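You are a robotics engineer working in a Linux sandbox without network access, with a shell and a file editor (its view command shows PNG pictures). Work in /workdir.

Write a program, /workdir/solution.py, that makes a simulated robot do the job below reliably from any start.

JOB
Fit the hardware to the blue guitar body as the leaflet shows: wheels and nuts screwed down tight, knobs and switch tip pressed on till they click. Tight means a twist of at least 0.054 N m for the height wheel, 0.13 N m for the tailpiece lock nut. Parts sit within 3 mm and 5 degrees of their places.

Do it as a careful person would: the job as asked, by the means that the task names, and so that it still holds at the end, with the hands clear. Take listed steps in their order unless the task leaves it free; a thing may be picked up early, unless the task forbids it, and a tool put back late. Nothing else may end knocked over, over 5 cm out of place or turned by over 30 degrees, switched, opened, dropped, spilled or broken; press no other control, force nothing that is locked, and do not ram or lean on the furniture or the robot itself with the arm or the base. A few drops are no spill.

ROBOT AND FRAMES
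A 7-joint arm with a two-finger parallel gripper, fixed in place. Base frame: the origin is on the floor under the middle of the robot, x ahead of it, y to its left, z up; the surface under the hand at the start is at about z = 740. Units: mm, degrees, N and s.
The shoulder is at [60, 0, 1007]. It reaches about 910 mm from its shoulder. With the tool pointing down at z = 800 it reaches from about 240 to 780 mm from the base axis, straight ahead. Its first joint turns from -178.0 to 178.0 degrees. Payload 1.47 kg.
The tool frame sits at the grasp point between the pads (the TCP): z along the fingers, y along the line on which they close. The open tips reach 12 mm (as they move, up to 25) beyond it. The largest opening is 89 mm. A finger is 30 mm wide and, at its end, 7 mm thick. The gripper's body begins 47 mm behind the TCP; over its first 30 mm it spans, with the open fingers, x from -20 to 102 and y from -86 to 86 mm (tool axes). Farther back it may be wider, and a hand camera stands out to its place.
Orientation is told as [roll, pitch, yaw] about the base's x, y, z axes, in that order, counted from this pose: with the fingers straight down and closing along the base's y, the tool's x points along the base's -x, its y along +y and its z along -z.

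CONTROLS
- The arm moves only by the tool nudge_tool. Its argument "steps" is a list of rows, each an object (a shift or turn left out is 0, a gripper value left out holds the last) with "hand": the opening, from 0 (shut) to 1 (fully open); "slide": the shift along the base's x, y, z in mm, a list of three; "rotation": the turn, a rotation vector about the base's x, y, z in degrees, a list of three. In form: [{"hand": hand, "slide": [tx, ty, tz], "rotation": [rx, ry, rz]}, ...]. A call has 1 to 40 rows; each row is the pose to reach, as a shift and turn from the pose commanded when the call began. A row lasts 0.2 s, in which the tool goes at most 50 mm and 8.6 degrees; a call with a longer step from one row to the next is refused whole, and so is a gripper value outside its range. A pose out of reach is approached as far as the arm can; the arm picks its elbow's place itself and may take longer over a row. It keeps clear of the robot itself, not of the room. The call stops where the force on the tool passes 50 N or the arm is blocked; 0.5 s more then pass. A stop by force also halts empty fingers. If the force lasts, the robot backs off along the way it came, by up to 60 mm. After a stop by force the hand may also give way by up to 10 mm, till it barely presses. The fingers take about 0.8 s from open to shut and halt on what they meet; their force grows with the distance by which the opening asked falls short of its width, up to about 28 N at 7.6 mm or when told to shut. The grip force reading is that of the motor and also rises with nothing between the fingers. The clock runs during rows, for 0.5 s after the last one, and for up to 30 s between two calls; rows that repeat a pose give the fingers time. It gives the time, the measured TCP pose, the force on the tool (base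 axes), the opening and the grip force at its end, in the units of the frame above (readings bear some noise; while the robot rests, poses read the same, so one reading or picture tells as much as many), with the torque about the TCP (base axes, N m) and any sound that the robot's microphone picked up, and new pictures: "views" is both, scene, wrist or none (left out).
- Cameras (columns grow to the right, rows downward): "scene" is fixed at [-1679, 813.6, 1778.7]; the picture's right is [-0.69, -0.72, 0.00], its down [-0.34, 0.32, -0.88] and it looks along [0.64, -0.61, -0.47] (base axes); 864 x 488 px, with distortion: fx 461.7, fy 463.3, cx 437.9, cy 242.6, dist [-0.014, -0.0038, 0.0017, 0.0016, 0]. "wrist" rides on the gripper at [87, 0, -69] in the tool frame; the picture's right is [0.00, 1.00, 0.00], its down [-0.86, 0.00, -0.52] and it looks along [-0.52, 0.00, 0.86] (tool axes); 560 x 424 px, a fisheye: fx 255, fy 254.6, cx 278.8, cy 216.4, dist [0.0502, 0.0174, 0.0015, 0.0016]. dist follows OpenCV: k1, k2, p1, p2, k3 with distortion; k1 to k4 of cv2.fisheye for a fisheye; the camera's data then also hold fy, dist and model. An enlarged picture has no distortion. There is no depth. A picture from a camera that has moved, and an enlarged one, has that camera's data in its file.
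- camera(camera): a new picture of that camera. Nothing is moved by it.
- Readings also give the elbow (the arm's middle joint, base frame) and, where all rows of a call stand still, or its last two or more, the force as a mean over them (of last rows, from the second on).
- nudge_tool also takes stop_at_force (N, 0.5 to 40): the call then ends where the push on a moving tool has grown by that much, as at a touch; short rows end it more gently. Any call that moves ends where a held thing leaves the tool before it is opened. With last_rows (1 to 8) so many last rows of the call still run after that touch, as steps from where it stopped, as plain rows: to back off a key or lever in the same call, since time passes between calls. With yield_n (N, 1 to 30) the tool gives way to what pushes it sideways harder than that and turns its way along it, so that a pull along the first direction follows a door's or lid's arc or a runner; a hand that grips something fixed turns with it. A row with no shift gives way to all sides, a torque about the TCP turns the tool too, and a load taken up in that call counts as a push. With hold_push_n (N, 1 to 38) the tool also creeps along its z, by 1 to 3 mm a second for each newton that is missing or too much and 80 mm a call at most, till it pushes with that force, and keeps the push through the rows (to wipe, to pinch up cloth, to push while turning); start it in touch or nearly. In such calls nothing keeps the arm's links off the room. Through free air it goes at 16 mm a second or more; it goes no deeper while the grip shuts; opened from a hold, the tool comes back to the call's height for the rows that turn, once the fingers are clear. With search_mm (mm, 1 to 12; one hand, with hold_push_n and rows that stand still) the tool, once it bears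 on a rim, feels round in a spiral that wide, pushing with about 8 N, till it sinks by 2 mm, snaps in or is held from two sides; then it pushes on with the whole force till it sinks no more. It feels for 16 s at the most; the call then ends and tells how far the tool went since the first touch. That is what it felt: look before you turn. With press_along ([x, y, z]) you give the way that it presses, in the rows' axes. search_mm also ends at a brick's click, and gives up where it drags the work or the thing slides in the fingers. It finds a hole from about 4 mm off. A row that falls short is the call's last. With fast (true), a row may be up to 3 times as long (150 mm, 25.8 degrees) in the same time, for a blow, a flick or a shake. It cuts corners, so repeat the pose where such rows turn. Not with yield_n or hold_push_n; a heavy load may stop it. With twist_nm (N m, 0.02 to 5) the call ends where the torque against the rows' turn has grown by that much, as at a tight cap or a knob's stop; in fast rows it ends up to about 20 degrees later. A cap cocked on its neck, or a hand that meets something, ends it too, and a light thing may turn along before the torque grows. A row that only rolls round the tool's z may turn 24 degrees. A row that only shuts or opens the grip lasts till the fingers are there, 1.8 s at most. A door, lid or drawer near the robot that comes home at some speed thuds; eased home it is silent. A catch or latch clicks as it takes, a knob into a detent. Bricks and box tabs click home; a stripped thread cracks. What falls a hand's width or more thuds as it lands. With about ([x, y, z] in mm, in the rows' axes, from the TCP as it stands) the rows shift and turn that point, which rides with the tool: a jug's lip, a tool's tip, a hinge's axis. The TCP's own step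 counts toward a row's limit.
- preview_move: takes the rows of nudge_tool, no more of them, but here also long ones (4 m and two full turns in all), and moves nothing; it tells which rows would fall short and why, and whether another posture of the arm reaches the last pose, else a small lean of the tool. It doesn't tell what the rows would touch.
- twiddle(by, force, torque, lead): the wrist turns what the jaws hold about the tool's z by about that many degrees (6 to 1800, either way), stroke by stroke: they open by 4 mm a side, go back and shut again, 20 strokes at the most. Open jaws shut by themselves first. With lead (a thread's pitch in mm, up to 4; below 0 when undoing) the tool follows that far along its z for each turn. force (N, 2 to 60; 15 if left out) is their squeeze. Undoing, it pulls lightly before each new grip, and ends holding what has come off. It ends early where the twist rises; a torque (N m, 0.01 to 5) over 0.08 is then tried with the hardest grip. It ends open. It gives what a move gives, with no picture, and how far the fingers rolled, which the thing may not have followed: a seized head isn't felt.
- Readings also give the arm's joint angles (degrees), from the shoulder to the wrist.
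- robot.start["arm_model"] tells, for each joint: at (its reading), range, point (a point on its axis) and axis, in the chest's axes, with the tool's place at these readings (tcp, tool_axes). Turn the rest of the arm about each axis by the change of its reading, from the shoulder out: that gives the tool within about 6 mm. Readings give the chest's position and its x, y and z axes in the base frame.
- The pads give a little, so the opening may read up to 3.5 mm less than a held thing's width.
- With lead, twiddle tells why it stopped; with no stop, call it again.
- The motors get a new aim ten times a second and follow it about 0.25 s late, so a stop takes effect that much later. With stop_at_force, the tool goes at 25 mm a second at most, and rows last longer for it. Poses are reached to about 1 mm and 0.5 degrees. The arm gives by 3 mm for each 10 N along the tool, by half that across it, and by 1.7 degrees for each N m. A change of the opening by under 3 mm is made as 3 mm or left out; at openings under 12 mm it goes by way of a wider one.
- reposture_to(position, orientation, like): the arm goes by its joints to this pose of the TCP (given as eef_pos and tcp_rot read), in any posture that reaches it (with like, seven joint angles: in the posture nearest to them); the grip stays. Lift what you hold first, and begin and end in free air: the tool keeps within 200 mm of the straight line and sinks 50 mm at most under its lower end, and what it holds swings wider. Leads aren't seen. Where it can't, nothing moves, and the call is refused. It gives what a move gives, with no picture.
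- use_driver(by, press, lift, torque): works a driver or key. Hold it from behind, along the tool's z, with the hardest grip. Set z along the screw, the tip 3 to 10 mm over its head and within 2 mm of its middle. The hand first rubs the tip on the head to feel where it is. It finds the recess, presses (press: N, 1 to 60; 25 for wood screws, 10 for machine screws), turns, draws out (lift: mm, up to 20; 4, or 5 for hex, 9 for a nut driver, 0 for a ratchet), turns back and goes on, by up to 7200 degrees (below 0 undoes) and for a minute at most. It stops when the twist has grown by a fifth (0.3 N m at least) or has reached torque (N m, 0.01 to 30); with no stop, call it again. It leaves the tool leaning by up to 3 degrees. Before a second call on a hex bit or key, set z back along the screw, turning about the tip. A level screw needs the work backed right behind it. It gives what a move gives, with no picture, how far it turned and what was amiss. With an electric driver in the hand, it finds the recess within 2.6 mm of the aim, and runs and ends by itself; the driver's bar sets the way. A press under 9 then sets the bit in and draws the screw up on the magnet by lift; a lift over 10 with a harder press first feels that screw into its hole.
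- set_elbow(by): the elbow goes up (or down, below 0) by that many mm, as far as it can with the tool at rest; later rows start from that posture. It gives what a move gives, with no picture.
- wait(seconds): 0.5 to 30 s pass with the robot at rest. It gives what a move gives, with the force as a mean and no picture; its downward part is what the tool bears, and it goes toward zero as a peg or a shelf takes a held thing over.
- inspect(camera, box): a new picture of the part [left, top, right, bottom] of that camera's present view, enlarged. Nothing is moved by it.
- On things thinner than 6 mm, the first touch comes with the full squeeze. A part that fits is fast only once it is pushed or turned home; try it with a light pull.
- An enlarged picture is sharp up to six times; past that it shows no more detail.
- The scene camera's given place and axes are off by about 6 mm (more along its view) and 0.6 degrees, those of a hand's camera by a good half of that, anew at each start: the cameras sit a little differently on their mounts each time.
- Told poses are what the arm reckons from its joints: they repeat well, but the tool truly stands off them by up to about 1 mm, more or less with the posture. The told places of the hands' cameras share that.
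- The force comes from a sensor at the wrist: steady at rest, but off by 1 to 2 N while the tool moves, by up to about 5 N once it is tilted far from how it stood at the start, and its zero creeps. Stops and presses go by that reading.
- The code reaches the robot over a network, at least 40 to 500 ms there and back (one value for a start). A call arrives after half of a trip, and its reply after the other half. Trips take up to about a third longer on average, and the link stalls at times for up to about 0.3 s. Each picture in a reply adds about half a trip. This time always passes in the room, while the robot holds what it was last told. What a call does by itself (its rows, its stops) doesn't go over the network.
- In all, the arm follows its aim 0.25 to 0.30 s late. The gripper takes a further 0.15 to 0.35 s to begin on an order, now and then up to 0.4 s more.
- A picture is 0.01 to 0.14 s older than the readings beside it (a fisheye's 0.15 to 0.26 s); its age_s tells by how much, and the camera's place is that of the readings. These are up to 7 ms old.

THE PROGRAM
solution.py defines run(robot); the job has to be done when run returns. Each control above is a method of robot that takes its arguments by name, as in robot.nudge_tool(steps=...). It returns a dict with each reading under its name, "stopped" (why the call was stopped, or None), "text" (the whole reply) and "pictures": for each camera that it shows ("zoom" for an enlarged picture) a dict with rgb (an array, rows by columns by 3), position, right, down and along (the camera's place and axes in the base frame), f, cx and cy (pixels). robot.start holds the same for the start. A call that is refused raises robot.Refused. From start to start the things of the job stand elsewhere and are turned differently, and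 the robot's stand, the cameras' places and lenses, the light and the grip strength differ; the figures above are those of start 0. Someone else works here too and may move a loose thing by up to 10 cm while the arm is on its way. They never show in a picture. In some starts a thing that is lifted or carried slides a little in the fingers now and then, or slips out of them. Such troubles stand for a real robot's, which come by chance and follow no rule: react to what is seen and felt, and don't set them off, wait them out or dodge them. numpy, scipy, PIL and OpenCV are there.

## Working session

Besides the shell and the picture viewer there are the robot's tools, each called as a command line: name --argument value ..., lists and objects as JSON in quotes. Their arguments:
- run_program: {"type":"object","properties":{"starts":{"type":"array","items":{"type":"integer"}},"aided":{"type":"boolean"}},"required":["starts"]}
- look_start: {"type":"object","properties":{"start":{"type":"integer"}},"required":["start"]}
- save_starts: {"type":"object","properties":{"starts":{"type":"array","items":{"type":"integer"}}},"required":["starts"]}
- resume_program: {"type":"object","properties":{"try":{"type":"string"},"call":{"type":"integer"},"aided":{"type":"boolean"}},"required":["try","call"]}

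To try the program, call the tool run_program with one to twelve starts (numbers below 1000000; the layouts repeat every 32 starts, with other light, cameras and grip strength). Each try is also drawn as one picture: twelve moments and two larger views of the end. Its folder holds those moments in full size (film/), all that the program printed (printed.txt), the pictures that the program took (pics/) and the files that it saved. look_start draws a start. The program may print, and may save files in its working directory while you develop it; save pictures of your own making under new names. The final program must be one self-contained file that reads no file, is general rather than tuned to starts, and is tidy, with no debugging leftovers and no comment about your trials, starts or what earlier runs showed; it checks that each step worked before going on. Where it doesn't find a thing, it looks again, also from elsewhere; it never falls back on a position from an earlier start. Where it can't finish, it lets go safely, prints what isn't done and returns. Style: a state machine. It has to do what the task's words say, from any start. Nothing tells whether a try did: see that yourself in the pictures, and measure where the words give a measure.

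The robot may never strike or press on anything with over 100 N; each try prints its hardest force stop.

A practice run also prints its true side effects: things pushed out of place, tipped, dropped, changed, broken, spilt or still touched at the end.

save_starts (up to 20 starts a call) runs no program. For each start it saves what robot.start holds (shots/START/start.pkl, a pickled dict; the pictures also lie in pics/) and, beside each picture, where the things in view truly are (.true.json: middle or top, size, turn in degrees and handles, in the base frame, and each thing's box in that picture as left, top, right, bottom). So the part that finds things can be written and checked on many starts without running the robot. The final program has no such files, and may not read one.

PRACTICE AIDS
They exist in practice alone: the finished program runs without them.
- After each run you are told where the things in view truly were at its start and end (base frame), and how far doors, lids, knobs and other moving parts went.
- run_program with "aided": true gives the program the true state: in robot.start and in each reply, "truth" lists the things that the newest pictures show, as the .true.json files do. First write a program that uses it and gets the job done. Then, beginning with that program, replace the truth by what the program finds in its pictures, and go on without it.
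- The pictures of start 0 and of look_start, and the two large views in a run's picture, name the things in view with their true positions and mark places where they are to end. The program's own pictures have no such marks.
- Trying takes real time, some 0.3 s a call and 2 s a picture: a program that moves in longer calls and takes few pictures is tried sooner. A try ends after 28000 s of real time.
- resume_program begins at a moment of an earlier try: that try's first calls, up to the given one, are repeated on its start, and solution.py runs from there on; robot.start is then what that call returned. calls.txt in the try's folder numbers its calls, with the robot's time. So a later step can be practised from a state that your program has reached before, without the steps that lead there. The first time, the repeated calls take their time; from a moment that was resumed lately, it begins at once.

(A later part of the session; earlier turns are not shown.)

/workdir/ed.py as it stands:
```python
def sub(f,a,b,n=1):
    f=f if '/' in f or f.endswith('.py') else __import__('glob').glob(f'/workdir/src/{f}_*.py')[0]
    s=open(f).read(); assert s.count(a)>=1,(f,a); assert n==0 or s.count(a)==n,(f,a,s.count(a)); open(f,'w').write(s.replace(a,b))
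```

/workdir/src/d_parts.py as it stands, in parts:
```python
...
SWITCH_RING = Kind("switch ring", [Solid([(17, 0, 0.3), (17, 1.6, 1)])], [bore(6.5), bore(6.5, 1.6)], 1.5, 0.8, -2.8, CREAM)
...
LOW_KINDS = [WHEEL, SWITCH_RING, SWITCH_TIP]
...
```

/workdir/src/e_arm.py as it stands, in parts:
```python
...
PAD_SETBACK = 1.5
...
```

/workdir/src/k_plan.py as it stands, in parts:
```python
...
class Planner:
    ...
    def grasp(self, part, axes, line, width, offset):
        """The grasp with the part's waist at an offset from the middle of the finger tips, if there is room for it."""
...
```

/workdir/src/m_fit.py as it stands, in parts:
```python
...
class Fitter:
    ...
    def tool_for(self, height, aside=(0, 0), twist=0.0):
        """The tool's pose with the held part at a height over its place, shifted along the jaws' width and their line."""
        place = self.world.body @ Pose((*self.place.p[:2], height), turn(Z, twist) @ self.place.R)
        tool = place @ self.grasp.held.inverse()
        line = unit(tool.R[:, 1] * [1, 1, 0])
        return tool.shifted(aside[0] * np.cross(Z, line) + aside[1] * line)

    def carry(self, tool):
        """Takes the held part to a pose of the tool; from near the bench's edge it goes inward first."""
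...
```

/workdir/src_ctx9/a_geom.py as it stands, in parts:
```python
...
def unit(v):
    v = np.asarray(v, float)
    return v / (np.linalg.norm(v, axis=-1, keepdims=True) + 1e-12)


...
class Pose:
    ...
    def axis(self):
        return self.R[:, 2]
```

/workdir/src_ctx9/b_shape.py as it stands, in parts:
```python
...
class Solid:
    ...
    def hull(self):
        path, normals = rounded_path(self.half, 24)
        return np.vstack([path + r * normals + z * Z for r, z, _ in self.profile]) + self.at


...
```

```bash
cd /workdir; cat src/c_vision.py src/h_body.py src/i_find.py
```

```text
# ---------------------------------------------------------------- pictures and edge fitting


def sample(image, uv):
    """Values of an image at an array of pixel positions."""
    flat = np.asarray(uv, np.float32).reshape(-1, 2)
    padded = np.vstack([flat, np.zeros((-len(flat) % 512 + 512, 2), np.float32)]).reshape(-1, 512, 2)
    values = cv2.remap(image, padded, None, cv2.INTER_LINEAR, borderMode=cv2.BORDER_CONSTANT)
    return values.reshape(-1, *image.shape[2:])[:len(flat)].reshape(*uv.shape[:-1], *image.shape[2:])


class View:
    """An enlarged picture (a pinhole one) with its camera, and where its edges are."""

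    def __init__(self, picture, seat, mount, opening):
        self.rgb = np.ascontiguousarray(picture["rgb"])
        self.f, self.centre = picture["f"], np.array([picture["cx"], picture["cy"]])
        axes = np.array([picture["right"], picture["down"], picture["along"]]).T
        self.told = Pose(picture["position"], Rotation.from_matrix(axes).as_matrix())
        self.camera, self.tool, self.opening = self.told @ mount, self.told @ seat.inverse(), opening
        self.tensors = {}

    def project(self, points):
        q = self.camera.local(points)
        return self.centre + self.f * q[..., :2] / np.maximum(q[..., 2:], 1.0)

    def on_level(self, uv, z):
        """Where the rays through pixels meet the level z."""
        flat = (np.asarray(uv, float) - self.centre) / self.f
        rays = np.concatenate([flat, np.ones_like(flat[..., :1])], -1) @ self.camera.R.T
        return self.camera.p + rays * (z - self.camera.p[2]) / np.minimum(rays[..., 2:], -1e-3)

    def scale(self, point):
        """Pixels for each millimetre at a point."""
        return self.f / max(self.camera.local(point)[2], 1.0)

    def shows(self, uv):
        return ((uv > 3) & (uv < np.subtract(self.rgb.shape[1::-1], 4))).all(-1)

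    def behind_hand(self, points):
        return behind_hand(self.tool.local(points), self.tool.local(self.camera.p), self.opening)

    def tensor(self, blur):
        """Colour gradients as (xx - yy, 2 xy), in units of the weakest edge that counts."""
        if blur not in self.tensors:
            image = cv2.GaussianBlur(np.sqrt(self.rgb.astype(np.float32) + 12), (0, 0), blur)
            gx, gy = (cv2.Sobel(image, cv2.CV_32F, *d) * blur / 8 for d in ((1, 0), (0, 1)))
            floor = 3.0 * math.sqrt(np.percentile((gx * gx + gy * gy).sum(2)[::3, ::3], 35)) + 0.1
            self.tensors[blur] = np.dstack([(gx * gx - gy * gy).sum(2), 2 * (gx * gy).sum(2)]) / floor ** 2
        return self.tensors[blur]

    def contrast(self, uv, normal, blur):
        """Strength of the edge across the given normals at pixels."""
        t = sample(self.tensor(blur), uv)
        nx, ny = normal[..., 0], normal[..., 1]
        along = t[..., 0] * (nx * nx - ny * ny) + t[..., 1] * 2 * nx * ny
        return np.sqrt(np.maximum(3 * along - 2 * np.hypot(t[..., 0], t[..., 1]), 0))


def projected_edges(edges, pose, view):
    """The edge points that would show if nothing stood before them, with their pixels, normals there and weights."""
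    sight = unit(pose.local(view.camera.p) - edges.point)
    a, b, end_on = (np.einsum("ij,ij->i", sight, v) for v in (edges.face1, edges.face2, edges.tangent))
    weight = np.where(a * b < 0, 1.0, edges.crease * (np.minimum(a, b) > 0.12)) * (np.abs(end_on) < 0.96)
    index = np.flatnonzero(weight)
    points = pose @ edges.point[index]
    uv = view.project(points)
    along = view.project(points + 0.2 * edges.tangent[index] @ pose.R.T) - uv
    return points, uv, unit(along[:, ::-1] * [1, -1]), weight[index]


def match_edges(edges, pose, view, reach, hidden=None, shift=(0, 0)):
    """For each edge point that shows: where it is, its normal in the picture, and the way to the best edge near it."""
    points, uv, normal, weight = projected_edges(edges, pose, view)
    uv = uv + shift
    keep = view.shows(uv)
    if hidden is not None and keep.any():
        keep[keep] = ~hidden(points[keep], view)
    points, uv, normal, weight = points[keep], uv[keep], normal[keep], weight[keep]
    scale = view.scale(points.mean(0)) if len(points) else 1.0
    span = max(reach * scale, 2.5)
    blur = 1.2 if span < 14 else 2.4
    steps = np.linspace(-span, span, 2 * int(span / blur * 1.3 + 1) + 1)
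    strength = view.contrast(uv[:, None] + steps[:, None] * normal[:, None], normal[:, None], blur)
    left, mid, right = strength[:, :-2], strength[:, 1:-1], strength[:, 2:]
    merit = (mid >= left) * (mid > right) * mid ** 2 / (mid ** 2 + 1.5) * (1 + 0.1 * np.log1p(mid))
    merit *= 1 - 0.6 * np.abs(steps[1:-1]) / span
    rows, best = np.arange(len(points)), merit.argmax(1)
    l, m, r = left[rows, best], mid[rows, best], right[rows, best]
    gap = steps[best + 1] + (steps[1] - steps[0]) * np.clip(0.5 * (l - r) / (l - 2 * m + r - 1e-9), -0.5, 0.5)
    found = (merit[rows, best] > 0) * m ** 2 / (m ** 2 + 1.5)
    return points, normal, gap, found, weight, scale


def edge_equations(points, normal, view, about):
    """How each gap closes as the shape moves (shift, turn about a point) and as the camera does."""
    q = view.camera.local(points)
    pull = np.column_stack([normal, -(normal * q[:, :2]).sum(1) / q[:, 2]]) * view.f / q[:, 2:]
    world = pull @ view.camera.R.T
    return np.hstack([world, np.cross(points - about, world)]), -np.hstack([pull, np.cross(q, pull)])


def trust(gap, found, weight, reach, scale):
    """Weights of matched edges, such that stray ones count for little."""
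    spread = max(0.35 * reach * scale, 0.7)
    return weight * found / (1 + (gap / spread) ** 2) ** 2 / spread ** 2


def fit_pose(edges, pose, views, reaches, slack, hidden=None, axes=np.eye(3)):
    """Moves a shape till its edges lie on those in the views.

    slack: how far (mm along, degrees about the given axes) the shape is thought to be from where it starts.
    """
    prior, both = pose, np.kron(np.eye(2), axes)
    stiffness = both @ np.diag(8 / np.r_[slack[:3], np.radians(slack[3:])] ** 2) @ both.T
    for reach in reaches:
        H, g = stiffness.copy(), stiffness @ np.r_[prior.p - pose.p, np.radians(turn_vector(prior.R @ pose.R.T))]
        for view in views:
            points, normal, gap, found, weight, scale = match_edges(edges, pose, view, reach, hidden)
            J = edge_equations(points, normal, view, pose.p)[0]
            w = trust(gap, found, weight, reach, scale)
            H += J.T @ (J * w[:, None])
            g += J.T @ (w * gap)
        step = np.linalg.solve(H, g)
        pose = Pose(pose.p + step[:3], spin(step[3:]) @ pose.R)
    return pose


def agreement(edges, pose, views, hidden=None, within=0.3):
    """The share of a shape's visible edges that the views show, and how many points that rests on."""
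    good = total = 0.0
    for view in views:
        _, _, gap, found, weight, scale = match_edges(edges, pose, view, 3 * within, hidden)
        good += (weight * np.minimum(1.25 * found, 1) / (1 + (gap / max(within * scale, 1.0)) ** 4)).sum()
        total += weight.sum()
    return good / (total + 5), total


class EdgeMap:
    """Where a view has edges in each of eight directions, in hundredths on a coarse grid. Known edges count neither way."""

    EVEN = 0.45

    def __init__(self, view, cell, span, known=()):
        self.view, self.cell, self.span = view, cell, span
        t = view.tensor(1.2)
        size = 2 * np.hypot(t[..., 0], t[..., 1])
        maps = []
        for a in np.arange(8) * np.pi / 4:
            power = np.maximum(3 * (t[..., 0] * math.cos(a) + t[..., 1] * math.sin(a)) - size, 0)
            found = cv2.dilate(power / (power + 1.5), np.ones((cell + 1,) * 2, np.uint8))[::cell, ::cell]
            maps.append(cv2.GaussianBlur(found, (0, 0), 0.6) - self.EVEN)
        self.maps = np.rint(100 * np.array(maps)).astype(np.int8)
        for edges, pose in known:
            self.discount(edges, pose)
        padded = np.pad(self.maps, ((0, 0), (2 * span,) * 2, (2 * span,) * 2))
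        self.windows = np.lib.stride_tricks.sliding_window_view(padded, (2 * span + 1,) * 2, (1, 2))

    def places(self, edges, pose, border):
        """Direction, row, column and weight of the edge points that face the view and lie in it or its border."""
        points, uv, normal, weight = projected_edges(edges, pose, self.view)
        column, row = np.rint(uv / self.cell).astype(int).T + border
        keep = (np.minimum(row, column) >= 0) & (row < self.maps.shape[1] + 2 * border) & (column < self.maps.shape[2] + 2 * border)
        direction = np.rint(np.arctan2(normal[:, 1], normal[:, 0]) * 8 / np.pi).astype(int) % 8
        return direction[keep], row[keep], column[keep], weight[keep], points[keep]

    def discount(self, edges, pose):
        direction, row, column, _, points = self.places(edges, pose, 0)
        if len(points):
            mask = np.zeros(self.maps.shape, np.uint8)
            for nearby in (-1, 0, 1):
                mask[(direction + nearby) % 8, row, column] = 1
            radius = 1 + round(2.0 * self.view.scale(points.mean(0)) / self.cell)
            mask = np.array([cv2.dilate(m, np.ones((2 * radius + 1,) * 2, np.uint8)) for m in mask])
            self.maps[mask > 0] = np.minimum(self.maps[mask > 0], 0)

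    def scores(self, edges, pose, hidden=None):
        """How well a shape's edges are met, for each shift by whole cells."""
        direction, row, column, weight, points = self.places(edges, pose, self.span)
        if hidden is not None:
            weight = weight * ~hidden(points, self.view)
        return np.einsum("i,ijk->jk", weight.astype(np.float32), self.windows[direction, row, column])

    def best_shift(self, edges, pose, hidden=None):
        """The shift in pixels that lays a shape best on the edges."""
        scores = self.scores(edges, pose, hidden)
        return (np.array(np.unravel_index(scores.argmax(), scores.shape))[::-1] - self.span) * self.cell


# ---------------------------------------------------------------- finding the body and truing the camera

ROUGH_BENCH = 740.0


def rough_body(rgb, project):
    """The body's pose to a few millimetres from its blue, and how well it matched (1 at best)."""
    step, low, z = 5.0, np.array([-500.0, -1000.0]), ROUGH_BENCH + BOARD_HEIGHT + BODY_HEIGHT
    cells = np.dstack(np.meshgrid(np.arange(320), np.arange(400)))
    colour = sample(rgb.astype(np.float32), project(np.dstack([cells * step + low, np.full(cells.shape[:2], z)])))
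    blue = (colour[..., 2] - colour[..., 0]) / (colour[..., 2] + colour[..., 0] + 20) > 0.15
    unknown = (colour.max(-1) < 45) | (colour.min(-1) > 190)
    evidence = np.where(blue, 1, np.where(unknown, 0, -1)).astype(np.float32)
    best = (-1.0, None)
    for yaw in range(0, 360, 3):
        inside = np.zeros((105, 105), np.uint8)
        outline = level(BODY_OUTLINE) @ turn(Z, yaw).T
        cv2.fillPoly(inside, [np.rint((outline[:, :2] / step + 52) * 16).astype(np.int32)], 1, shift=4)
        template = 2.0 * inside - cv2.dilate(inside, np.ones((9, 9), np.uint8))
        _, score, _, at = cv2.minMaxLoc(cv2.matchTemplate(evidence, template.astype(np.float32), cv2.TM_CCORR))
        if score / np.abs(template).sum() > best[0]:
            best = (score / np.abs(template).sum(), Pose([*(np.add(at, 52) * step + low), z], turn(Z, yaw)))
    return best[1], best[0]


def calibrate(body, views):
    """Fits the body's pose, at the height it has, and the camera's error on its mount together."""
    edges, mount = EXACT_EDGES, Pose()
    maps = [EdgeMap(view, 2, round(6 * view.scale(body.p))) for view in views]
    stiffness = 8 / np.r_[20, 20, 0.001, np.radians([0.05, 0.05, 5]), [4] * 3, np.radians([0.5] * 3)] ** 2
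    for reach in (14, 14, 7, 7, 4, 4, 2, 2, 1, 1, 0.6, 0.6, 0.6):
        off = np.r_[np.zeros(3), np.cross(body.axis, Z), -mount.p, -np.radians(turn_vector(mount.R))]
        H, g = np.diag(stiffness), stiffness * off
        for view, edge_map in zip(views, maps):
            shift = edge_map.best_shift(edges, body) if reach > 2 else np.zeros(2)
            points, normal, gap, found, weight, scale = match_edges(edges, body, view, min(reach, 2), behind(), shift)
            J = np.hstack(edge_equations(points, normal, view, body.p))
            w = trust(gap, found, weight, min(reach, 2), scale) / (1 + (np.linalg.norm(shift) / scale / reach * 2) ** 2) ** 2
            H += J.T @ (J * w[:, None])
            g += J.T @ (w * (gap + normal @ shift))
        step = np.linalg.solve(H, g)
        body = Pose(body.p + step[:3], spin(step[3:6]) @ body.R)
        mount = mount @ Pose(step[6:9], spin(step[9:]))
        for view in views:
            view.camera = view.told @ mount
    return body, mount


def patch(frame, u, v, z=0.0):
    """A grid of points over ranges of a frame's x and y."""
    return frame @ level(np.dstack(np.meshgrid(np.linspace(*u, 5), np.linspace(*v, 5))).reshape(-1, 2), z)


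def leaflet_edge(world, view):
    """The middle of the leaflet's front edge on the bench, from where its white paper begins; or None."""
    u, v = np.arange(-400, 560, 2.0), np.arange(178, 330, 1.0)
    grid = world.board @ np.dstack([*np.meshgrid(u, v), np.full((len(v), len(u)), -BOARD_HEIGHT)])
    colour = sample(view.rgb, view.project(grid)).astype(float)
    bench = np.median(colour[:20][colour[:20].max(-1) > 0], 0)
    paper = (colour.min(-1) > 1.3 * bench.min()) & (np.ptp(colour / bench.mean(), axis=-1) < 0.25 * colour.mean(-1) / bench.mean())
    paper = cv2.morphologyEx(paper.astype(np.uint8), cv2.MORPH_OPEN, np.ones((3, 21), np.uint8))
    columns = np.flatnonzero(paper.any(0))
    front = np.column_stack([u[columns], v[paper.argmax(0)[columns]]])
    best = np.zeros(len(front), bool)
    for a, b in zip(front[::4], front[50::4]):
        on_line = np.abs(np.cross(level(front - a), unit(level([b - a])))[:, 2]) < 2.5
        best = on_line if on_line.sum() > best.sum() and abs(bearing(b - a)) < 20 else best
    if best.sum() < 100:
        return None
    slope, offset = np.polyfit(*front[best].T, 1)
    middle = (front[best, 0].min() + front[best, 0].max()) / 2
    return world.board @ Pose((middle, slope * middle + offset, -BOARD_HEIGHT), turn(Z, bearing((1, slope))))


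# ---------------------------------------------------------------- telling the parts

GRID = 2.0
SMALL = 20.0


def unexplained(world, view, middle, half, on_body):
    """The places round a point of the board's frame where a view shows edges or colours that nothing known accounts for."""
    relief, surfaces = world.relief(), world.ground()
    u, v = (np.arange(m - half, m + half, GRID) for m in middle)
    local = level(np.dstack(np.meshgrid(u, v)).reshape(-1, 2))
    points = world.board @ local
    ground = surfaces.at(points)
    points[:, 2] = ground + 3
    uv = view.project(points)
    limit = np.maximum(ground if on_body else 0, world.board.p[2]) + 1
    free = view.shows(uv) & (relief.at(points, 2) < limit)
    along, back = world.leaflet.local(points)[:, :2].T
    free &= (np.abs(along) > LEAFLET_HALF + 10) | (back < -6)
    free[free] = ~behind(relief)(points[free], view)
    free = cv2.erode(free.reshape(len(v), len(u)).astype(np.uint8), np.ones((5, 5), np.uint8), borderValue=1)
    strength = sample(EdgeMap(view, 2, 0, [(BOARD_EDGES, world.board)]).maps.max(0).astype(np.float32), uv / 2)
    free *= ((local[:, 1] > BENCH_FRONT + 1) & (np.abs(local[:, 0]) < BENCH_HALF)).reshape(free.shape)
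    flat = (free.ravel() > 0) & (surfaces.at(points, 8) == surfaces.at(points, -8))
    odd = off_colour(sample(cv2.blur(view.rgb, (3, 3)), uv), np.where(flat, ground, 0))
    return points[without_lines(free * ((strength > 20) | odd).reshape(free.shape)).ravel() > 0]


def off_colour(colours, surfaces):
    """Which colours differ from the usual one of their surface (a number above zero), other than by shade."""
    colours, odd = np.sqrt(colours + 12.0), np.zeros(len(colours), bool)
    for on in (surfaces == surface for surface in np.unique(surfaces[surfaces > 0])):
        usual = np.median(colours[on], 0)
        shade = np.clip(colours[on] @ usual / (usual @ usual), 0.3, 1.2)
        odd[on] = np.linalg.norm(colours[on] - shade[:, None] * usual, axis=1) > 2.2
    return odd


def without_lines(marks):
    """A mask without its thin lines. Small outlines are filled first, so that a faint part stays."""
    filled = cv2.morphologyEx(marks, cv2.MORPH_CLOSE, cv2.getStructuringElement(cv2.MORPH_ELLIPSE, (9, 9)), borderValue=0)
    marks, filled = (cv2.morphologyEx(mask, cv2.MORPH_OPEN, np.ones((3, 3), np.uint8), borderValue=0) for mask in (marks, filled))
    _, labels, boxes, _ = cv2.connectedComponentsWithStats(filled)
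    return np.where(boxes[labels, 2:4].max(-1) * GRID < 2 * SMALL, filled, marks)


def likeliest_cluster(points):
    """Of the groups of points that hang together, the middle and radius of the one most like a part; or None."""
    if len(points) == 0:
        return None
    cells = np.rint((points[:, :2] - points[:, :2].min(0)) / GRID).astype(int)
    image = np.zeros(cells.max(0) + 1, np.uint8)
    image[tuple(cells.T)] = 1
    count, labels = cv2.connectedComponents(cv2.dilate(image, np.ones((3, 3), np.uint8)))
    best = (0, None)
    for label in range(1, count):
        group = points[labels[tuple(cells.T)] == label]
        middle, radius = cv2.minEnclosingCircle(group[:, :2].astype(np.float32))
        rank = min(len(group), 2 * radius ** 2) * (1 if radius < 62 else 0.001)
        if radius >= 62:
            middle, radius = group[plan_distance(group[:, :2], middle).argmax(), :2], 50
        if len(group) > 10 and rank > best[0]:
            best = (rank, (np.array([*middle, np.median(group[:, 2])]), radius))
    return best[1]


def resting_axes(kind, slopes):
    """The ways a part may lie; one that is not round lies on a face, level or on one of the slopes (rotations)."""
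    if kind.round:
        return [turn(heading(a), tilt) for tilt in np.arange(9) * 22.5
                for a in np.linspace(0, 360, 1 + int(23 * math.sin(math.radians(tilt))), endpoint=False)]
    sweeps = ((0, 180), (90, 180)) if kind in REVERSIBLE else ((0, 180), (90, 360), (180, 180))
    return [slope @ turn(Z, yaw) @ turn(Y, roll)
            for slope in slopes for roll, sweep in sweeps for yaw in np.arange(0, sweep, 200 / kind.half[1])]


def slopes_near(world, spot, radius):
    """Level, and the tilts of a thing that leans on an edge of the board or on what stands on the body."""
    local = world.board.local(spot)
    if local[2] > BOARD_HEIGHT:
        return [np.eye(3)] + [turn(heading(a), 16) for a in range(0, 360, 60)]
    downhill = [world.board.R[:, k] * np.sign(local[k]) for k in (0, 1) if abs(abs(local[k]) - BOARD_HALF[k]) < radius]
    return [np.eye(3)] + [turn(np.cross(Z, way), tilt) for way in downhill for tilt in (12, 24, 36)]


def has_tint(kind, pose, views):
    colours = []
    for view in views:
        points, centre = projected_edges(kind.edges, pose, view)[0], pose @ kind.middle
        uv = view.project(centre + 0.85 * (points - centre))
        colours.append(sample(view.rgb, uv[view.shows(uv)]).astype(float))
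    red, _, blue = np.vstack([*colours, np.zeros((1, 3))]).T
    return kind.tint[0] < np.percentile((red - blue) / (red + blue + 20), 70) <= kind.tint[1]


def match(kind, pose, views, hidden):
    """The share of a part's edges that views show, and the length of edge that this rests on."""
    share, count = agreement(kind.edges, pose, views, hidden, 0.25 + kind.radius / 200)
    return share, count * kind.pitch / len(views)


def settle(world, kind, pose, views, hidden):
    """A part at a pose that fits the views: the right way up if either will do; level, and on what bears it, if it nearly is."""
    outward = unit((pose.p - world.board.p) * [1, 1, 0])
    if kind in REVERSIBLE and pose.axis @ (Z + 0.4 * outward) < 0:
        pose = pose.turned(turn(pose.R[:, 1], 180), pose @ kind.middle)
    centre = pose @ kind.middle
    rise = world.ground().at(centre) + TIP_LYING_HEIGHT - centre[2]
    if kind is SWITCH_TIP and abs(angle(pose.axis, Z) - TIP_LYING_TILT) < 9 and abs(rise) < 1.5:
        pose = pose.turned(turn(np.cross(Z, pose.axis), TIP_LYING_TILT - angle(pose.axis, Z)), centre).shifted(Z * rise)
    up = Z * np.sign(pose.axis[2])
    if angle(pose.axis, up) < 6:
        pose = pose.turned(swing(pose.axis, up), centre)
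        pose = fit_pose(kind.edges, pose, views, (0.7, 0.5, 0.5), (2, 2, 2, 0.01, 0.01, 2), hidden)
        rises = np.array([world.ground().at(centre), world.board.p[2] + STAND_HEIGHT]) - (pose @ kind.hull)[:, 2].min()
        pose = pose.shifted(Z * rises[np.abs(rises) < 1.5].sum())
    return Part(kind, pose, fresh=True)


def refine(kind, pose, views, hidden):
    reaches = [min(reach, max(kind.radius / 6, 2)) for reach in (4, 4, 3, 3, 2, 2, 1.2, 1.2, 0.7, 0.5, 0.5)]
    return fit_pose(kind.edges, pose, views, reaches, (4, 4, 4, 15, 15, 15), hidden)


def recognise(world, views, spot, reach, shapes):
    """The part, of one of the shapes, that views show within reach of a spot; or None."""
    ground, hidden = world.ground(), behind(world.relief(pins=False))
    levels = np.r_[ground.at(ball(spot, 14)), world.relief().at(spot)]
    spot = np.array([*spot[:2], (levels.min() + levels.max()) / 2])
    across, up = np.linspace(-reach, reach, 41), np.linspace(-1, 1, 15) * (np.ptp(levels) / 2 + 1.5)
    offsets = np.stack(np.meshgrid(across, across, up), -1).reshape(-1, 3)
    maps, lookups = [], []
    for view in views:
        cells = np.rint((view.project(spot + offsets) - view.project(spot)) / 4).astype(int)
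        maps.append(EdgeMap(view, 4, np.abs(cells).max(), [(BOARD_EDGES, world.board)]))
        lookups.append((cells + maps[-1].span) @ [1, 2 * maps[-1].span + 1])
    best = (0, None, None)
    for kinds in shapes:
        kind, guesses, tried = kinds[0], [], []
        for R in resting_axes(kind, slopes_near(world, spot, kind.radius)):
            pose = Pose(spot - R @ kind.middle - Z * ((kind.hull - kind.middle) @ R[2]).min(), R)
            scores = sum(m.scores(kind.edges, pose).ravel()[lookup] for m, lookup in zip(maps, lookups))
            guesses.append((scores.max(), pose.shifted(offsets[scores.argmax()])))
        for _, pose in sorted(guesses, key=lambda guess: -guess[0])[:60]:
            if sum(angle(pose.axis, axis) < 50 for axis in tried) > 3:
                continue
            tried.append(pose.axis)
            pose = refine(kind, pose, views, hidden)
            share, length = match(kind, pose, views, hidden)
            merit = (share - 0.3) * length * (0.7 if kind is BRIDGE and pose.axis[2] < -0.5 else 1)
            taken = any(part.kind.distance(part.pose.local(pose @ kind.middle)) < 0 for part in world.parts)
            if merit > best[0] and share > 0.45 and not taken and ground.clearance(pose @ kind.hull, -3) > -3.5:
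                named = [k for k in kinds if has_tint(k, pose, views)]
                best = (merit, named[0], pose) if named else best
    merit, kind, pose = best
    return settle(world, kind, pose, views, hidden) if kind and merit > 1.2 * kind.radius else None


def follow(edges, pose, view, search, slack, hidden, axes=np.eye(3)):
    """Fits a shape to one view, first looking for it up to search mm aside. Gives its pose and the share of edges met."""
    scale = view.scale(pose.p)
    shift = EdgeMap(view, 3, math.ceil(search * scale / 3)).best_shift(edges, pose, hidden)
    guess = pose.shifted(view.on_level(view.project(pose.p) + shift, pose.p[2]) - pose.p)
    fits = [fit_pose(edges, start, [view], (1.5, 1.2, 0.8, 0.5, 0.5), slack, hidden, axes) for start in (pose, guess)]
    shares = [agreement(edges, fit, [view], hidden, 0.35)[0] for fit in fits]
    better = int(shares[1] > 1.15 * shares[0])
    return fits[better], shares[better]
```

```bash
cd /workdir; cat src/j_scout.py; cat devrun.py; cat devck.py; cat lg; cat runs/034_start133/log.txt | tail -40
```

```text
ZONE_HALF = 125.0
NEAR_ZONES = [(180, -105), (390, -105), (390, 105), (180, 105), (-190, 105), (-400, 105), (-400, -105), (-190, -105)]
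FAR_ZONES = [(0, -105), (0, 105), (580, -105), (580, 105), (-590, 105), (-590, -105)]


class Scout:
    """Finds out where everything is."""

    def __init__(self, robot, arm, eyes):
        self.robot, self.arm, self.eyes = robot, arm, eyes
        self.world = None

    def look(self, eye, points, relief=None):
        """A view of some points from eye, or None if the camera cannot get there."""
        relief = relief or self.world.relief()
        tool = self.eyes.stance(relief, eye, points, self.arm.opening)
        if tool is None:
            return None
        try:
            travel(self.arm, relief, tool)
        except Trouble:
            self.arm.untangle()
            return None
        return self.eyes.shoot(points)

    def find_body(self):
        arm, eyes = self.arm, self.eyes
        picture = self.robot.start["pictures"]["wrist"]
        for azimuth in (0, 50, -50, 100, -100, None):
            camera = arm.tool @ eyes.seat
            body, match = rough_body(picture["rgb"], lambda points: eyes.fisheye(camera.local(points)))
            if match > 0.4:
                break
            if azimuth is None:
                raise Trouble("the guitar body is not in sight")
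            arm.move(Pose([*arm.tool.p[:2], ROUGH_BENCH + 350], arm.tool.R))
            arm.move(Pose(heading(azimuth) * 400 + Z * (ROUGH_BENCH + 350), hand_axes(azimuth)))
            picture = self.robot.camera(camera="wrist")["pictures"]["wrist"]
        arm.move(Pose([*arm.tool.p[:2], max(arm.tool.p[2], ROUGH_BENCH + 330)], arm.tool.R), opening=FULL_OPENING)
        self.world = World(body)
        view = self.look(body @ (0, 30, 360), patch(body, (-230, 250), (-170, 170)))
        if view is None:
            raise Trouble("the guitar body is out of reach")
        body, match = rough_body(view.rgb, view.project)
        body = fit_pose(OUTLINE_EDGES, body, [view], (10, 10, 6, 6, 3, 3), (20, 20, 1, 0.05, 0.05, 5), behind())
        self.world = World(body)
        self.world.leaflet = self.find_leaflet()

    def true_camera(self):
        """Feels the height of the body, then fits the camera's mount to views of the body from all round."""
        arm, eyes, world = self.arm, self.eyes, self.world
        relief, spot = world.relief(), world.body @ (-35, -55, 0)
        above = Pose(spot + Z * (tip_reach(20) + 12), hand_axes(arm.azimuth(spot)))
        travel(arm, relief, above, opening=20)
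        fingers = eyes.shoot(arm.tool @ ball(Z * 12, 24))
        if not arm.feel(-Z * 24, 2.0, 0.6):
            raise Trouble("the body's top was not felt")
        body = Pose([*world.body.p[:2], arm.tool.p[2] - tip_reach(arm.opening)], world.body.R)
        arm.move(above)
        views, tools = [], []
        stations = [((-50, 25), (-125, 65), (-45, 95)), ((100, -40), (45, 165), (-140, 50))]
        for (at, *ranges), way in zip(stations, (1, -1)):
            for roll, height in ((-150, 110), (-90, 70), (-30, 110), (30, 70), (90, 110), (150, 70))[::way]:
                spot = body @ (*at, height)
                travel(arm, relief, Pose(spot, hand_axes(arm.azimuth(spot) - roll)), opening=FULL_OPENING)
                tools.append(arm.tool)
                views.append(eyes.shoot(patch(body, *ranges, 10)))
        seats = [tool.inverse() @ view.told for tool, view in zip(tools, views)]
        eyes.seat = Pose(np.mean([seat.p for seat in seats], 0), Rotation.from_matrix([seat.R for seat in seats]).mean().as_matrix())
        arm.bias = np.mean([tool.p - (view.told @ eyes.seat.inverse()).p for tool, view in zip(tools, views)], 0)
        arm.aim = arm.aim.shifted(-arm.bias)
        body, eyes.mount = calibrate(body, views)
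        match = agreement(EXACT_EDGES, body, views, behind())[0]
        if match < 0.45:
            raise Trouble("the body's fittings are not where its outline puts them")
        fingers.camera, fingers.tool = fingers.told @ eyes.mount, fingers.told @ eyes.seat.inverse()
        seen = fit_pose(finger_edges(fingers.opening), fingers.tool, [fingers], (1.5, 1, 0.5, 0.5), (1, 1, 0.01, 0.01, 0.01, 0.01))
        eyes.grip_offset = fingers.tool.local(seen.p) * Y
        self.world = World(body)
        self.world.leaflet = world.leaflet
        self.world.leaflet = self.find_leaflet()

    def find_leaflet(self):
        world = self.world
        for u in (90, 0, 180):
            view = self.look(world.body @ (u, 80, 360), patch(world.board, (u - 290, u + 290), (170, 280), -BOARD_HEIGHT))
            leaflet = view and leaflet_edge(world, view)
            if leaflet:
                return leaflet
        return world.board @ Pose((90, BOARD_HALF[1] + 25, -BOARD_HEIGHT))

    def follow_body(self):
        """Looks at the body again, as it may have been moved."""
        world = self.world
        view = self.look(world.body @ (0, 20, 330), patch(world.body, (-300, 300), (-220, 220)))
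        if view is None:
            raise Trouble("the guitar body is out of reach")
        rough, share = rough_body(view.rgb, view.project)
        moved = share > 0.4 and plan_distance(rough @ (200, 0, 0), world.body @ (200, 0, 0)) + plan_distance(rough.p, world.body.p) > 20
        body = Pose([*rough.p[:2], world.body.p[2]], rough.R) if moved else world.body
        slack = (20, 20, 0.01, 0.01, 0.01, 5)
        world.move_body(fit_pose(OUTLINE_EDGES, body, [view], (12, 12, 8, 6, 4, 3, 2), slack, behind()))
        views = [self.look(world.body @ (u, v, 220), patch(world.body, (u - 70, u + 70), (v - 70, v + 70))) for u, v in ((-60, 25), (105, -45))]
        hidden = behind(world.relief(pins=False))
        world.move_body(fit_pose(EXACT_EDGES, world.body, [v for v in views if v], (3, 3, 2, 2, 1, 1, 0.6), slack, hidden))

    def views_round(self, centre, radius, without=()):
        """Close views of a place from three sides, steeper where something is in the way."""
        relief, views = self.world.relief(), []
        others, first = self.world.relief(without, pins=False), yaw_and_lean(self.arm.tool.R)[0]
        rim = np.array([centre + heading(a) * 8 for a in range(0, 360, 45)])
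        rim[:, 2] = max(centre[2], others.at(centre))
        for side in (0, 120, 240):
            for aside, up in ((75, 185), (50, 195), (25, 200), (0, 215), (-40, 240)):
                eye = centre + heading(first + side) * aside + Z * up
                view = (aside <= 0 or others.hides(rim, eye).mean() < 0.4) and self.look(eye, ball(centre, radius), relief)
                if view:
                    views.append(view)
                    break
        return views

    def examine(self, spot, size):
        """The part at a spot where something of about a size (radius) lies, or None."""
        small = size < SMALL
        views = self.views_round(spot + Z * (3 if small else 7), 32 if small else 75)
        shapes = [kinds for kinds in SHAPES if (kinds[0].radius < SMALL or not small)]
        part = recognise(self.world, views, spot, 12 if small else 32, shapes) if len(views) > 1 else None
        if part and not small and part.kind.radius < SMALL:
            return self.examine(part.centre - Z * 3, part.kind.radius)
        return part

    def look_at_stands(self, kind):
        """Looks whether parts of a kind are on their stands."""
        for part in self.world.parts_on_stands():
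            if part.kind is kind and self.world.missing([kind]):
                self.world.add(part)
                self.locate(part)

    def locate(self, part):
        """Looks closely at a part that is thought to lie at its pose. Gives it as it is seen, or None."""
        world, kind = self.world, part.kind
        views = self.views_round(part.centre, kind.radius + 20, [part])
        world.parts.remove(part)
        if len(views) < 2:
            return None
        hidden = behind(world.relief(pins=False))
        pose = refine(kind, part.pose, views, hidden)
        if match(kind, pose, views, hidden)[0] > 0.6 and angle(pose.axis, Z) < 5 and has_tint(kind, pose, views):
            found = settle(world, kind, pose, views, hidden)
        else:
            found = recognise(world, views, part.centre, 20, [[kind]])
        if found:
            world.add(found)
        return found

    def search(self, zones, on_body, kinds):
        """Looks over zones (middles in the board's frame) and examines what shows. Tells whether all of the kinds are found."""
        world, marks, views = self.world, [np.zeros((0, 3))], []
        for u, v in zones:
            points = patch(world.board, (u - ZONE_HALF, u + ZONE_HALF), (max(v - ZONE_HALF, BENCH_FRONT - 20), v + ZONE_HALF))
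            for nearer in (1, 0.8, 0.6):
                view = self.look(world.board @ (u * nearer, v * nearer, 300), points)
                if view:
                    views.append(((u, v), view))
                    break
        hidden = behind(world.relief())
        world.board = fit_pose(BOARD_EDGES, world.board, [view for _, view in views], (3, 2, 1), (1, 1, 0.01, 0.001, 0.001, 0.1), hidden)
        marks = np.vstack(marks + [unexplained(world, view, middle, ZONE_HALF, on_body) for middle, view in views])
        world.clutter = marks
        views.clear()
        for _ in range(30):
            cluster = likeliest_cluster(marks)
            if cluster is None or not world.missing(kinds):
                break
            spot, size = cluster
            radii = [kind.radius for kind in world.missing(kinds)]
            part = self.examine(spot, max(size, min(radii)))
            if not part and 12 < size and max(size, min(radii)) < SMALL < max(radii):
                part = self.examine(spot, SMALL)
            if part:
                world.add(part)
                outline = cv2.convexHull((part.pose @ part.kind.hull)[:, :2].astype(np.float32))
                marks = marks[[cv2.pointPolygonTest(outline, (x, y), True) < -0.6 * part.kind.height - 4 for x, y, _ in marks]]
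                world.clutter = marks
            else:
                marks = marks[plan_distance(marks, spot) > size + 1]
        return not world.missing(kinds)


import pickle, resource, time, os
np.set_printoptions(precision=2,suppress=True,linewidth=200)
SHOTS=[]; TRUTH={}; TAG=['']
class Spy:
    """dev wrapper: records pictures and truth"""
    def __init__(s,robot): s.r=robot; s.start=robot.start; s.Refused=robot.Refused; s.n=0; s.last=robot.start; s.see(robot.start)
    def see(s,r):
        s.truth=r.get('truth') or getattr(s,'truth',[])
        for l in (r.get('text') or '').splitlines():
            if l.startswith('heard') or (l.startswith('stopped') and 'force on the tool changed' not in l and 'rose to' not in l): note('!!',s.n,l[:200])
        for t in r.get('truth') or []: TRUTH[(t['name'],tuple(t['centre']))]=t
        if 'eef_pos' in r: s.last=r
        for k,p in (r.get('pictures') or {}).items():
            if k!='scene': SHOTS.append(dict(p,rgb=None,tag=TAG[0],cam=k,call=s.n,eef=s.last['eef_pos'],rpy=s.last['tcp_rot'],width=s.last['gripper_width']))
        return r
    def __getattr__(s,name):
        def call(**kw):
            s.n+=1; r=s.see(getattr(s.r,name)(**kw))
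            if 'eef_pos' in r and name not in('inspect','camera'):
                st=kw.get('steps'); a=dict(kw,steps=(len(st),st[0].get('hand'),np.round(st[-1]['slide'],1).tolist(),np.round(st[-1]['rotation'],1).tolist())) if st else kw
                _print(s.n,r['time'],TAG[0],name,*a.values(),'->',r['eef_pos'],r['tcp_rot'],'F',r['contact_force'],'w',r['gripper_width'],'j',r['joint angles'][2::2],(r['stopped'] or '')[:60],file=TRACE)
            return r
        return call
def save(**kw): pickle.dump(dict(shots=SHOTS,truth=list(TRUTH.values()),**kw),open('data.pkl','wb'))
KINDS={'amber speed knob':AMBER_KNOB,'black speed knob':BLACK_KNOB,'black humbucker':BLACK_HUMBUCKER,'gold humbucker':GOLD_HUMBUCKER,'saddle bridge':BRIDGE,'tailpiece':TAILPIECE,'tailpiece lock nut':NUT,'switch tip':SWITCH_TIP,'height wheel':WHEEL,'tailpiece spacer':SPACER,'pickup ring':PICKUP_RING,'switch ring':SWITCH_RING}
OVER=[]; CKPT={}; LOG=open('log.txt','w',buffering=1); TRACE=open('trace.txt','w',buffering=1)
_print=print
def print(*a): _print(*a); _print('***',*a,file=LOG)
def note(*a,end='\n'):
    f=lambda v: f'{v:.2f}' if isinstance(v,(float,np.floating)) else str(v)
    _print(' ',' '.join(f(v) for v in a),end=end,file=LOG)
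def truth_of(F,kind,near):
    c=[t for t in F.robot.truth if KINDS.get(t['name']) is kind]
    return min(c,key=lambda t:np.linalg.norm(t['centre']-near),default=None)
def log(F,state):
    TAG[0]=state.name+' '+(F.step.kind.name if F.step else '')
    if state.name=='NEXT_STEP' or state.name=='SURVEY':
        w=F.world; P=lambda p:(p.p,p.R)
        CKPT[F.robot.n]=dict(state=state.name,body=P(w.body),board=P(w.board),leaflet=P(w.leaflet),clutter=w.clutter,parts=[(p.kind.name,P(p.pose),p.fitted) for p in w.parts],
            placed={STEPS.index(s):w.parts.index(p) for s,p in F.placed.items()},seat=P(F.eyes.seat),mount=P(F.eyes.mount),goff=F.eyes.grip_offset,bias=F.arm.bias,aim=P(F.arm.aim))
        pickle.dump(CKPT,open('ckpt.pkl','wb'))
    if state.name=='NEXT_STEP' and not F.placed:
        for p in F.world.parts[7:]: note('found',p.kind.name,F.world.board.local(p.centre).round(1),'T%.0f'%angle(p.pose.axis,Z))
    if state.name=='PLAN' and F.part.fresh:
        p=F.part; ts=[t for t in TRUTH.values() if KINDS.get(t['name']) is p.kind]; t=truth_of(F,p.kind,p.centre)
        note('plan',F.world.board.local(p.centre).round(1),'T%.0f'%angle(p.pose.axis,Z),*(['true',(t['centre']-p.centre).round(1),t['tilt']] if t and np.linalg.norm(t['centre']-p.centre)<40 else []))
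    if state.name not in('PLAN','NEXT_STEP','INSERT','LOCATE'): _print(f"[{F.robot.n} {F.robot.last['time']:.0f}s] {TAG[0]}"+(f" rss {resource.getrusage(0).ru_maxrss>>10} cpu {time.process_time():.0f}" if state.name in('SURVEY','INSPECT','TRUE_CAMERA') or state.name=='PICK' and len(F.placed) in (0,8) else ''),file=LOG); save(over=OVER,mount=(F.eyes.mount.p,F.eyes.mount.R),seat=(F.eyes.seat.p,F.eyes.seat.R))
def dev_yaw(F):
    if not F.robot.truth: return
    r=F.robot.camera(camera='wrist'); SHOTS.pop(); t=truth_of(F,F.part.kind,F.part.centre)
    note('yaw',t and (t['yaw'],t['foot_top_z'][0]),end='')
def dev_in_hand(F,view,expected,seen,share,axes):
    k=F.part.kind; f=fit_pose(k.edges,seen,[view],(1,1,.5,.5),(3,3,3,.3,5,.01 if k.round else 1),behind(),axes); c=expected@k.middle; t=truth_of(F,k,c)
    note('in hand',axes.T@(seen.p-expected.p),share,'free',axes.T@(f.p-expected.p),(axes.T@turn_vector(f.R@expected.R.T))[1],*(['true',(axes.T@(t['centre']-c)).round(1),t['tilt']] if t else []))
    OVER.append((len(SHOTS)-1,k.name,seen.p,seen.R))
def restore(F,c):
    K={k.name:k for ks in SHAPES for k in ks}
    w=World(Pose(*c['body'])); w.board=Pose(*c['board']); w.leaflet=Pose(*c['leaflet']); w.clutter=c['clutter']
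    for name,p,fitted in c['parts']:
        q=Part(K[name],Pose(*p)); q.fitted=fitted; w.parts.append(q)
    F.scout.world=w; F.placed={STEPS[i]:w.parts[j] for i,j in c['placed'].items()}
    for s,p in F.placed.items(): p.fast=bool(s.lead or s.clicks)
    F.eyes.seat=Pose(*c['seat']); F.eyes.mount=Pose(*c['mount']); F.eyes.grip_offset=c['goff']; F.arm.bias=c['bias']
    return F
#!/bin/bash
# condensed log
cat runs/$1/log.txt | cut -c1-200 | grep -v -e inspect -e "twiddle 3.00 .* None" | awk '/^\[/{printf "\n%s |", $0; next}{printf "%s |", $0}' | sed 's/the twist at the wrist rose to the torque asked for/TQ/g; s/  */ /g' | cut -c1-${2:-600}
  pitch 45 2.50 roll 93.47 0.53 0.71
     corner 0.55 [ 0.2 -0.4  0.8]
  !! 4 stopped in row 1: the held thing left the tool; the commanded pose is now the measured one
     width 0.00 [ 1.1 -0.1  1.5] 1.85
     ring at [352.8 -20.2   0.6] tilt 0 yaw -17.00
  pitch 55 2.50 roll 76.34 0.44 0.82
     corner 0.37 [-0.2 -0.5  1.1]
     width 31.40 [-0.4  0.4  1.7] 0.87
     lifted 31.40
     ring at [353.5 -20.9  29.6] tilt 0 yaw -17.00
     ring at [353.5 -20.9   0.6] tilt 0 yaw -17.00
  pitch 35 2.50 roll 107.68 0.50 0.57
     corner 0.66 [ 0.1 -0.6  1.2]
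     width 31.70 [-0.5 -0.6  3.6] 1.36
     lifted 31.70
     ring at [353.5 -20.9  29.6] tilt 0 yaw -17.00
     ring at [353.5 -20.9   0.6] tilt 0 yaw -17.00
  pitch 25 2.50 roll 73.04 0.59 0.42
     corner 0.51 [ 0.7 -0.7  1.8]
     width 31.70 [ 0.  -0.5  3.1] 1.71
  !! 36 stopped in row 2: the held thing left the tool; the commanded pose is now the measured one
```

```bash
cd /workdir; cat > /tmp/e.py <<'E'
from ed import sub
sub('k','''# Where a part's waist may lie on the pads, from the middle of the finger tips.
''','''# Where a part's waist may lie on the pads, from the middle of the finger tips: anywhere, the switch tip's, a flat ring's.
''')
sub('k','''for x, depth in ((13.0, 4.0), (13.4, 3.6), (13.8, 3.2))])
''','''for x, depth in ((13.0, 4.0), (13.4, 3.6), (13.8, 3.2))])
LOW_CORNER = np.array([-15.0, 0, -PAD_SETBACK])
''')
sub('k','''    def grasp(self, part, axes, line, width, offset):
        """The grasp with the part's waist at an offset from the middle of the finger tips, if there is room for it."""
        waist, least = part.pose @ (Z * part.kind.waist), 0.0 if part.kind in LOW_KINDS else 0.5
''','''    def grasp(self, part, axes, line, width, offset):
        """The grasp with the part's waist at an offset from the middle of the finger tips, if there is room for it."""
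        waist, least = part.pose @ (Z * part.kind.waist), -1.3 if offset is LOW_CORNER else 0.0 if part.kind in LOW_KINDS else 0.5
''')
sub('k','''        """A grasp with which the part can go straight to its place, or None. The switch tip is taken lying, at a slant."""
''','''        """A grasp with which the part can go straight to its place, or None.

        The switch tip is taken lying, at a slant; so is the switch ring if it lies flat, as only the pads' corners reach so low.
        """
''')
sub('k','''                            for up in (0, 0.7, 1.5, 2.9) for x in (0, 5, -5, 9, -9)]
''','''                            for up in (0, 0.7, 1.5, 2.9) for x in (0, 5, -5, 9, -9) if kind.tips + up < kind.height - 2.4]
            elif kind is SWITCH_RING and part.pose.axis[2] > 0.999 and axes[2, 0] > 0:
                choices.append((cost + 200 + abs(lean - 55), axes, line, width, LOW_CORNER))
''')
sub('k','''        hull = part.pose @ part.kind.hull
        for along, side in''','''        hull = part.pose @ part.kind.hull
        if np.ptp(hull[:, 2]) < 3:
            return None
        for along, side in''')
sub('m','''                self.carry(self.tool_for(height + 75))
''','''                self.carry(self.tool_for(height + 75, (-45 if kind is SWITCH_RING else 0, 0)))
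''')
sub('m','''        To an upright hand's camera, a part that sits higher looks like one that sits farther away: each gets its share.
''','''        Seen at a slant, a part that sits higher looks like one that sits farther away: each gets its share.
''')
sub('m','''        axes, slanting = np.column_stack([np.cross(line, Z), line, Z]), abs(held.axis[2]) < 0.95
        slack = (*((0.05, 1.5, 1.5) if slanting else (1.5, 1.5, 0.05)), 0.3, 0.3, 0.01 if kind.round else 1)
''','''        axes, steepness = np.column_stack([np.cross(line, Z), line, Z]), unit(view.camera.p - expected.p)[2]
        slack = (*((0.05, 1.5, 1.5) if steepness < 0.45 else (1.5, 1.5, 0.05)), 0.3, 0.3, 0.01 if kind.round else 1)
''')
sub('m','''        shift = axes @ (off if slanting else (0.35 * off[0], off[1], 0.5 * off[0]))
''','''        shift = axes @ ((0.35 * off[0], off[1], 0.5 * off[0]) if 0.45 <= steepness < 0.92 else off)
''')
sub('m','''        kind, held = self.part.kind, self.grasp.held
        expected, line = view.tool @ held, unit''','''        kind = self.part.kind
        expected, line = view.tool @ self.grasp.held, unit''')
E
./py /tmp/e.py; cat ed.py; cat runs/034_start133/log.txt | tail -5; tail -5 runs/034_start133/printed.txt; cat x_wheel.py; grep -n "" runs/029_start133/log.txt | sed -n 1,12p | cut -c1-160
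```

```text
def sub(f,a,b,n=1):
    f=f if '/' in f or f.endswith('.py') else __import__('glob').glob(f'/workdir/src/{f}_*.py')[0]
    s=open(f).read(); assert s.count(a)>=1,(f,a); assert n==0 or s.count(a)==n,(f,a,s.count(a)); open(f,'w').write(s.replace(a,b))
     ring at [353.5 -20.9   0.6] tilt 0 yaw -17.00
  pitch 25 2.50 roll 73.04 0.59 0.42
     corner 0.51 [ 0.7 -0.7  1.8]
     width 31.70 [ 0.  -0.5  3.1] 1.71
  !! 36 stopped in row 2: the held thing left the tool; the commanded pose is now the measured one
    arm.move(at.shifted(Z*30),stride=5); arm.move(at.shifted(Z*30+U*40),at.shifted(Z*30)); note('   lifted',arm.opening); c0=c; where(); F.descend(at.shifted(Z),2)
    ~~~~~~~~^^^^^^^^^^^^^^^^^^^^^^^^^^^
  File "solution.py", line 714, in move
    raise Trouble(f"the arm did not get where it was sent ({self.stopped})")
<run_path>.Trouble: the arm did not get where it was sent (stopped in row 2: the held thing left the tool; the commanded pose is now the measured one)
class One(Fitter):
    def next_step(s):
        return State.DONE if len(s.placed)>3 else super().next_step()
def run(robot):
    F=resumed(robot,'030_start174',3,One); w,arm=F.world,F.arm
    p=F.loose(WHEEL)[0]; p.pose=w.board@Pose((273.3,-19.8,6.8),turn(Y,180))
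    try:
        for at,roll in (((150,-100),171),((150,-100),-171),((125,183),170),((125,183),-170)):
            spot=w.board@(*at,150); goal=Pose(spot,hand_axes(arm.azimuth(spot)-roll))
            try:
                travel(arm,w.relief(),goal,40); note('roll',roll,arm.joints); F.descend(goal.shifted(-Z*32),3); note(arm.joints,arm.tool.p-goal.p,turn_vector(arm.tool.R@goal.R.T))
            except Trouble as e: note('roll',roll,e,arm.joints)
        F.run(State.NEXT_STEP)
    finally: save(over=OVER,mount=(F.eyes.mount.p,F.eyes.mount.R),seat=(F.eyes.seat.p,F.eyes.seat.R))
1:  /workdir/runs/029_start133
2:[0 0s] FIND_BODY 
3:[5 9s] TRUE_CAMERA  rss 117 cpu 1
4:[41 73s] SURVEY  rss 191 cpu 3
5:  found black knob [283.7 136.5   7.5] T0
6:  found bridge [-151.8 -192.3   -6.1] T7
7:  found gold humbucker [-342.7  145.1   12.9] T0
8:  found black knob [272.4 184.6   1.2] T43
9:  found black humbucker [-247.2   40.8   14.2] T0
10:  found lock nut [ 279.7 -187.1   -7.9] T0
11:  found tailpiece [-372.3 -140.4    4.8] T0
12:  found amber knob [323.3  78.8   7.8] T0
```

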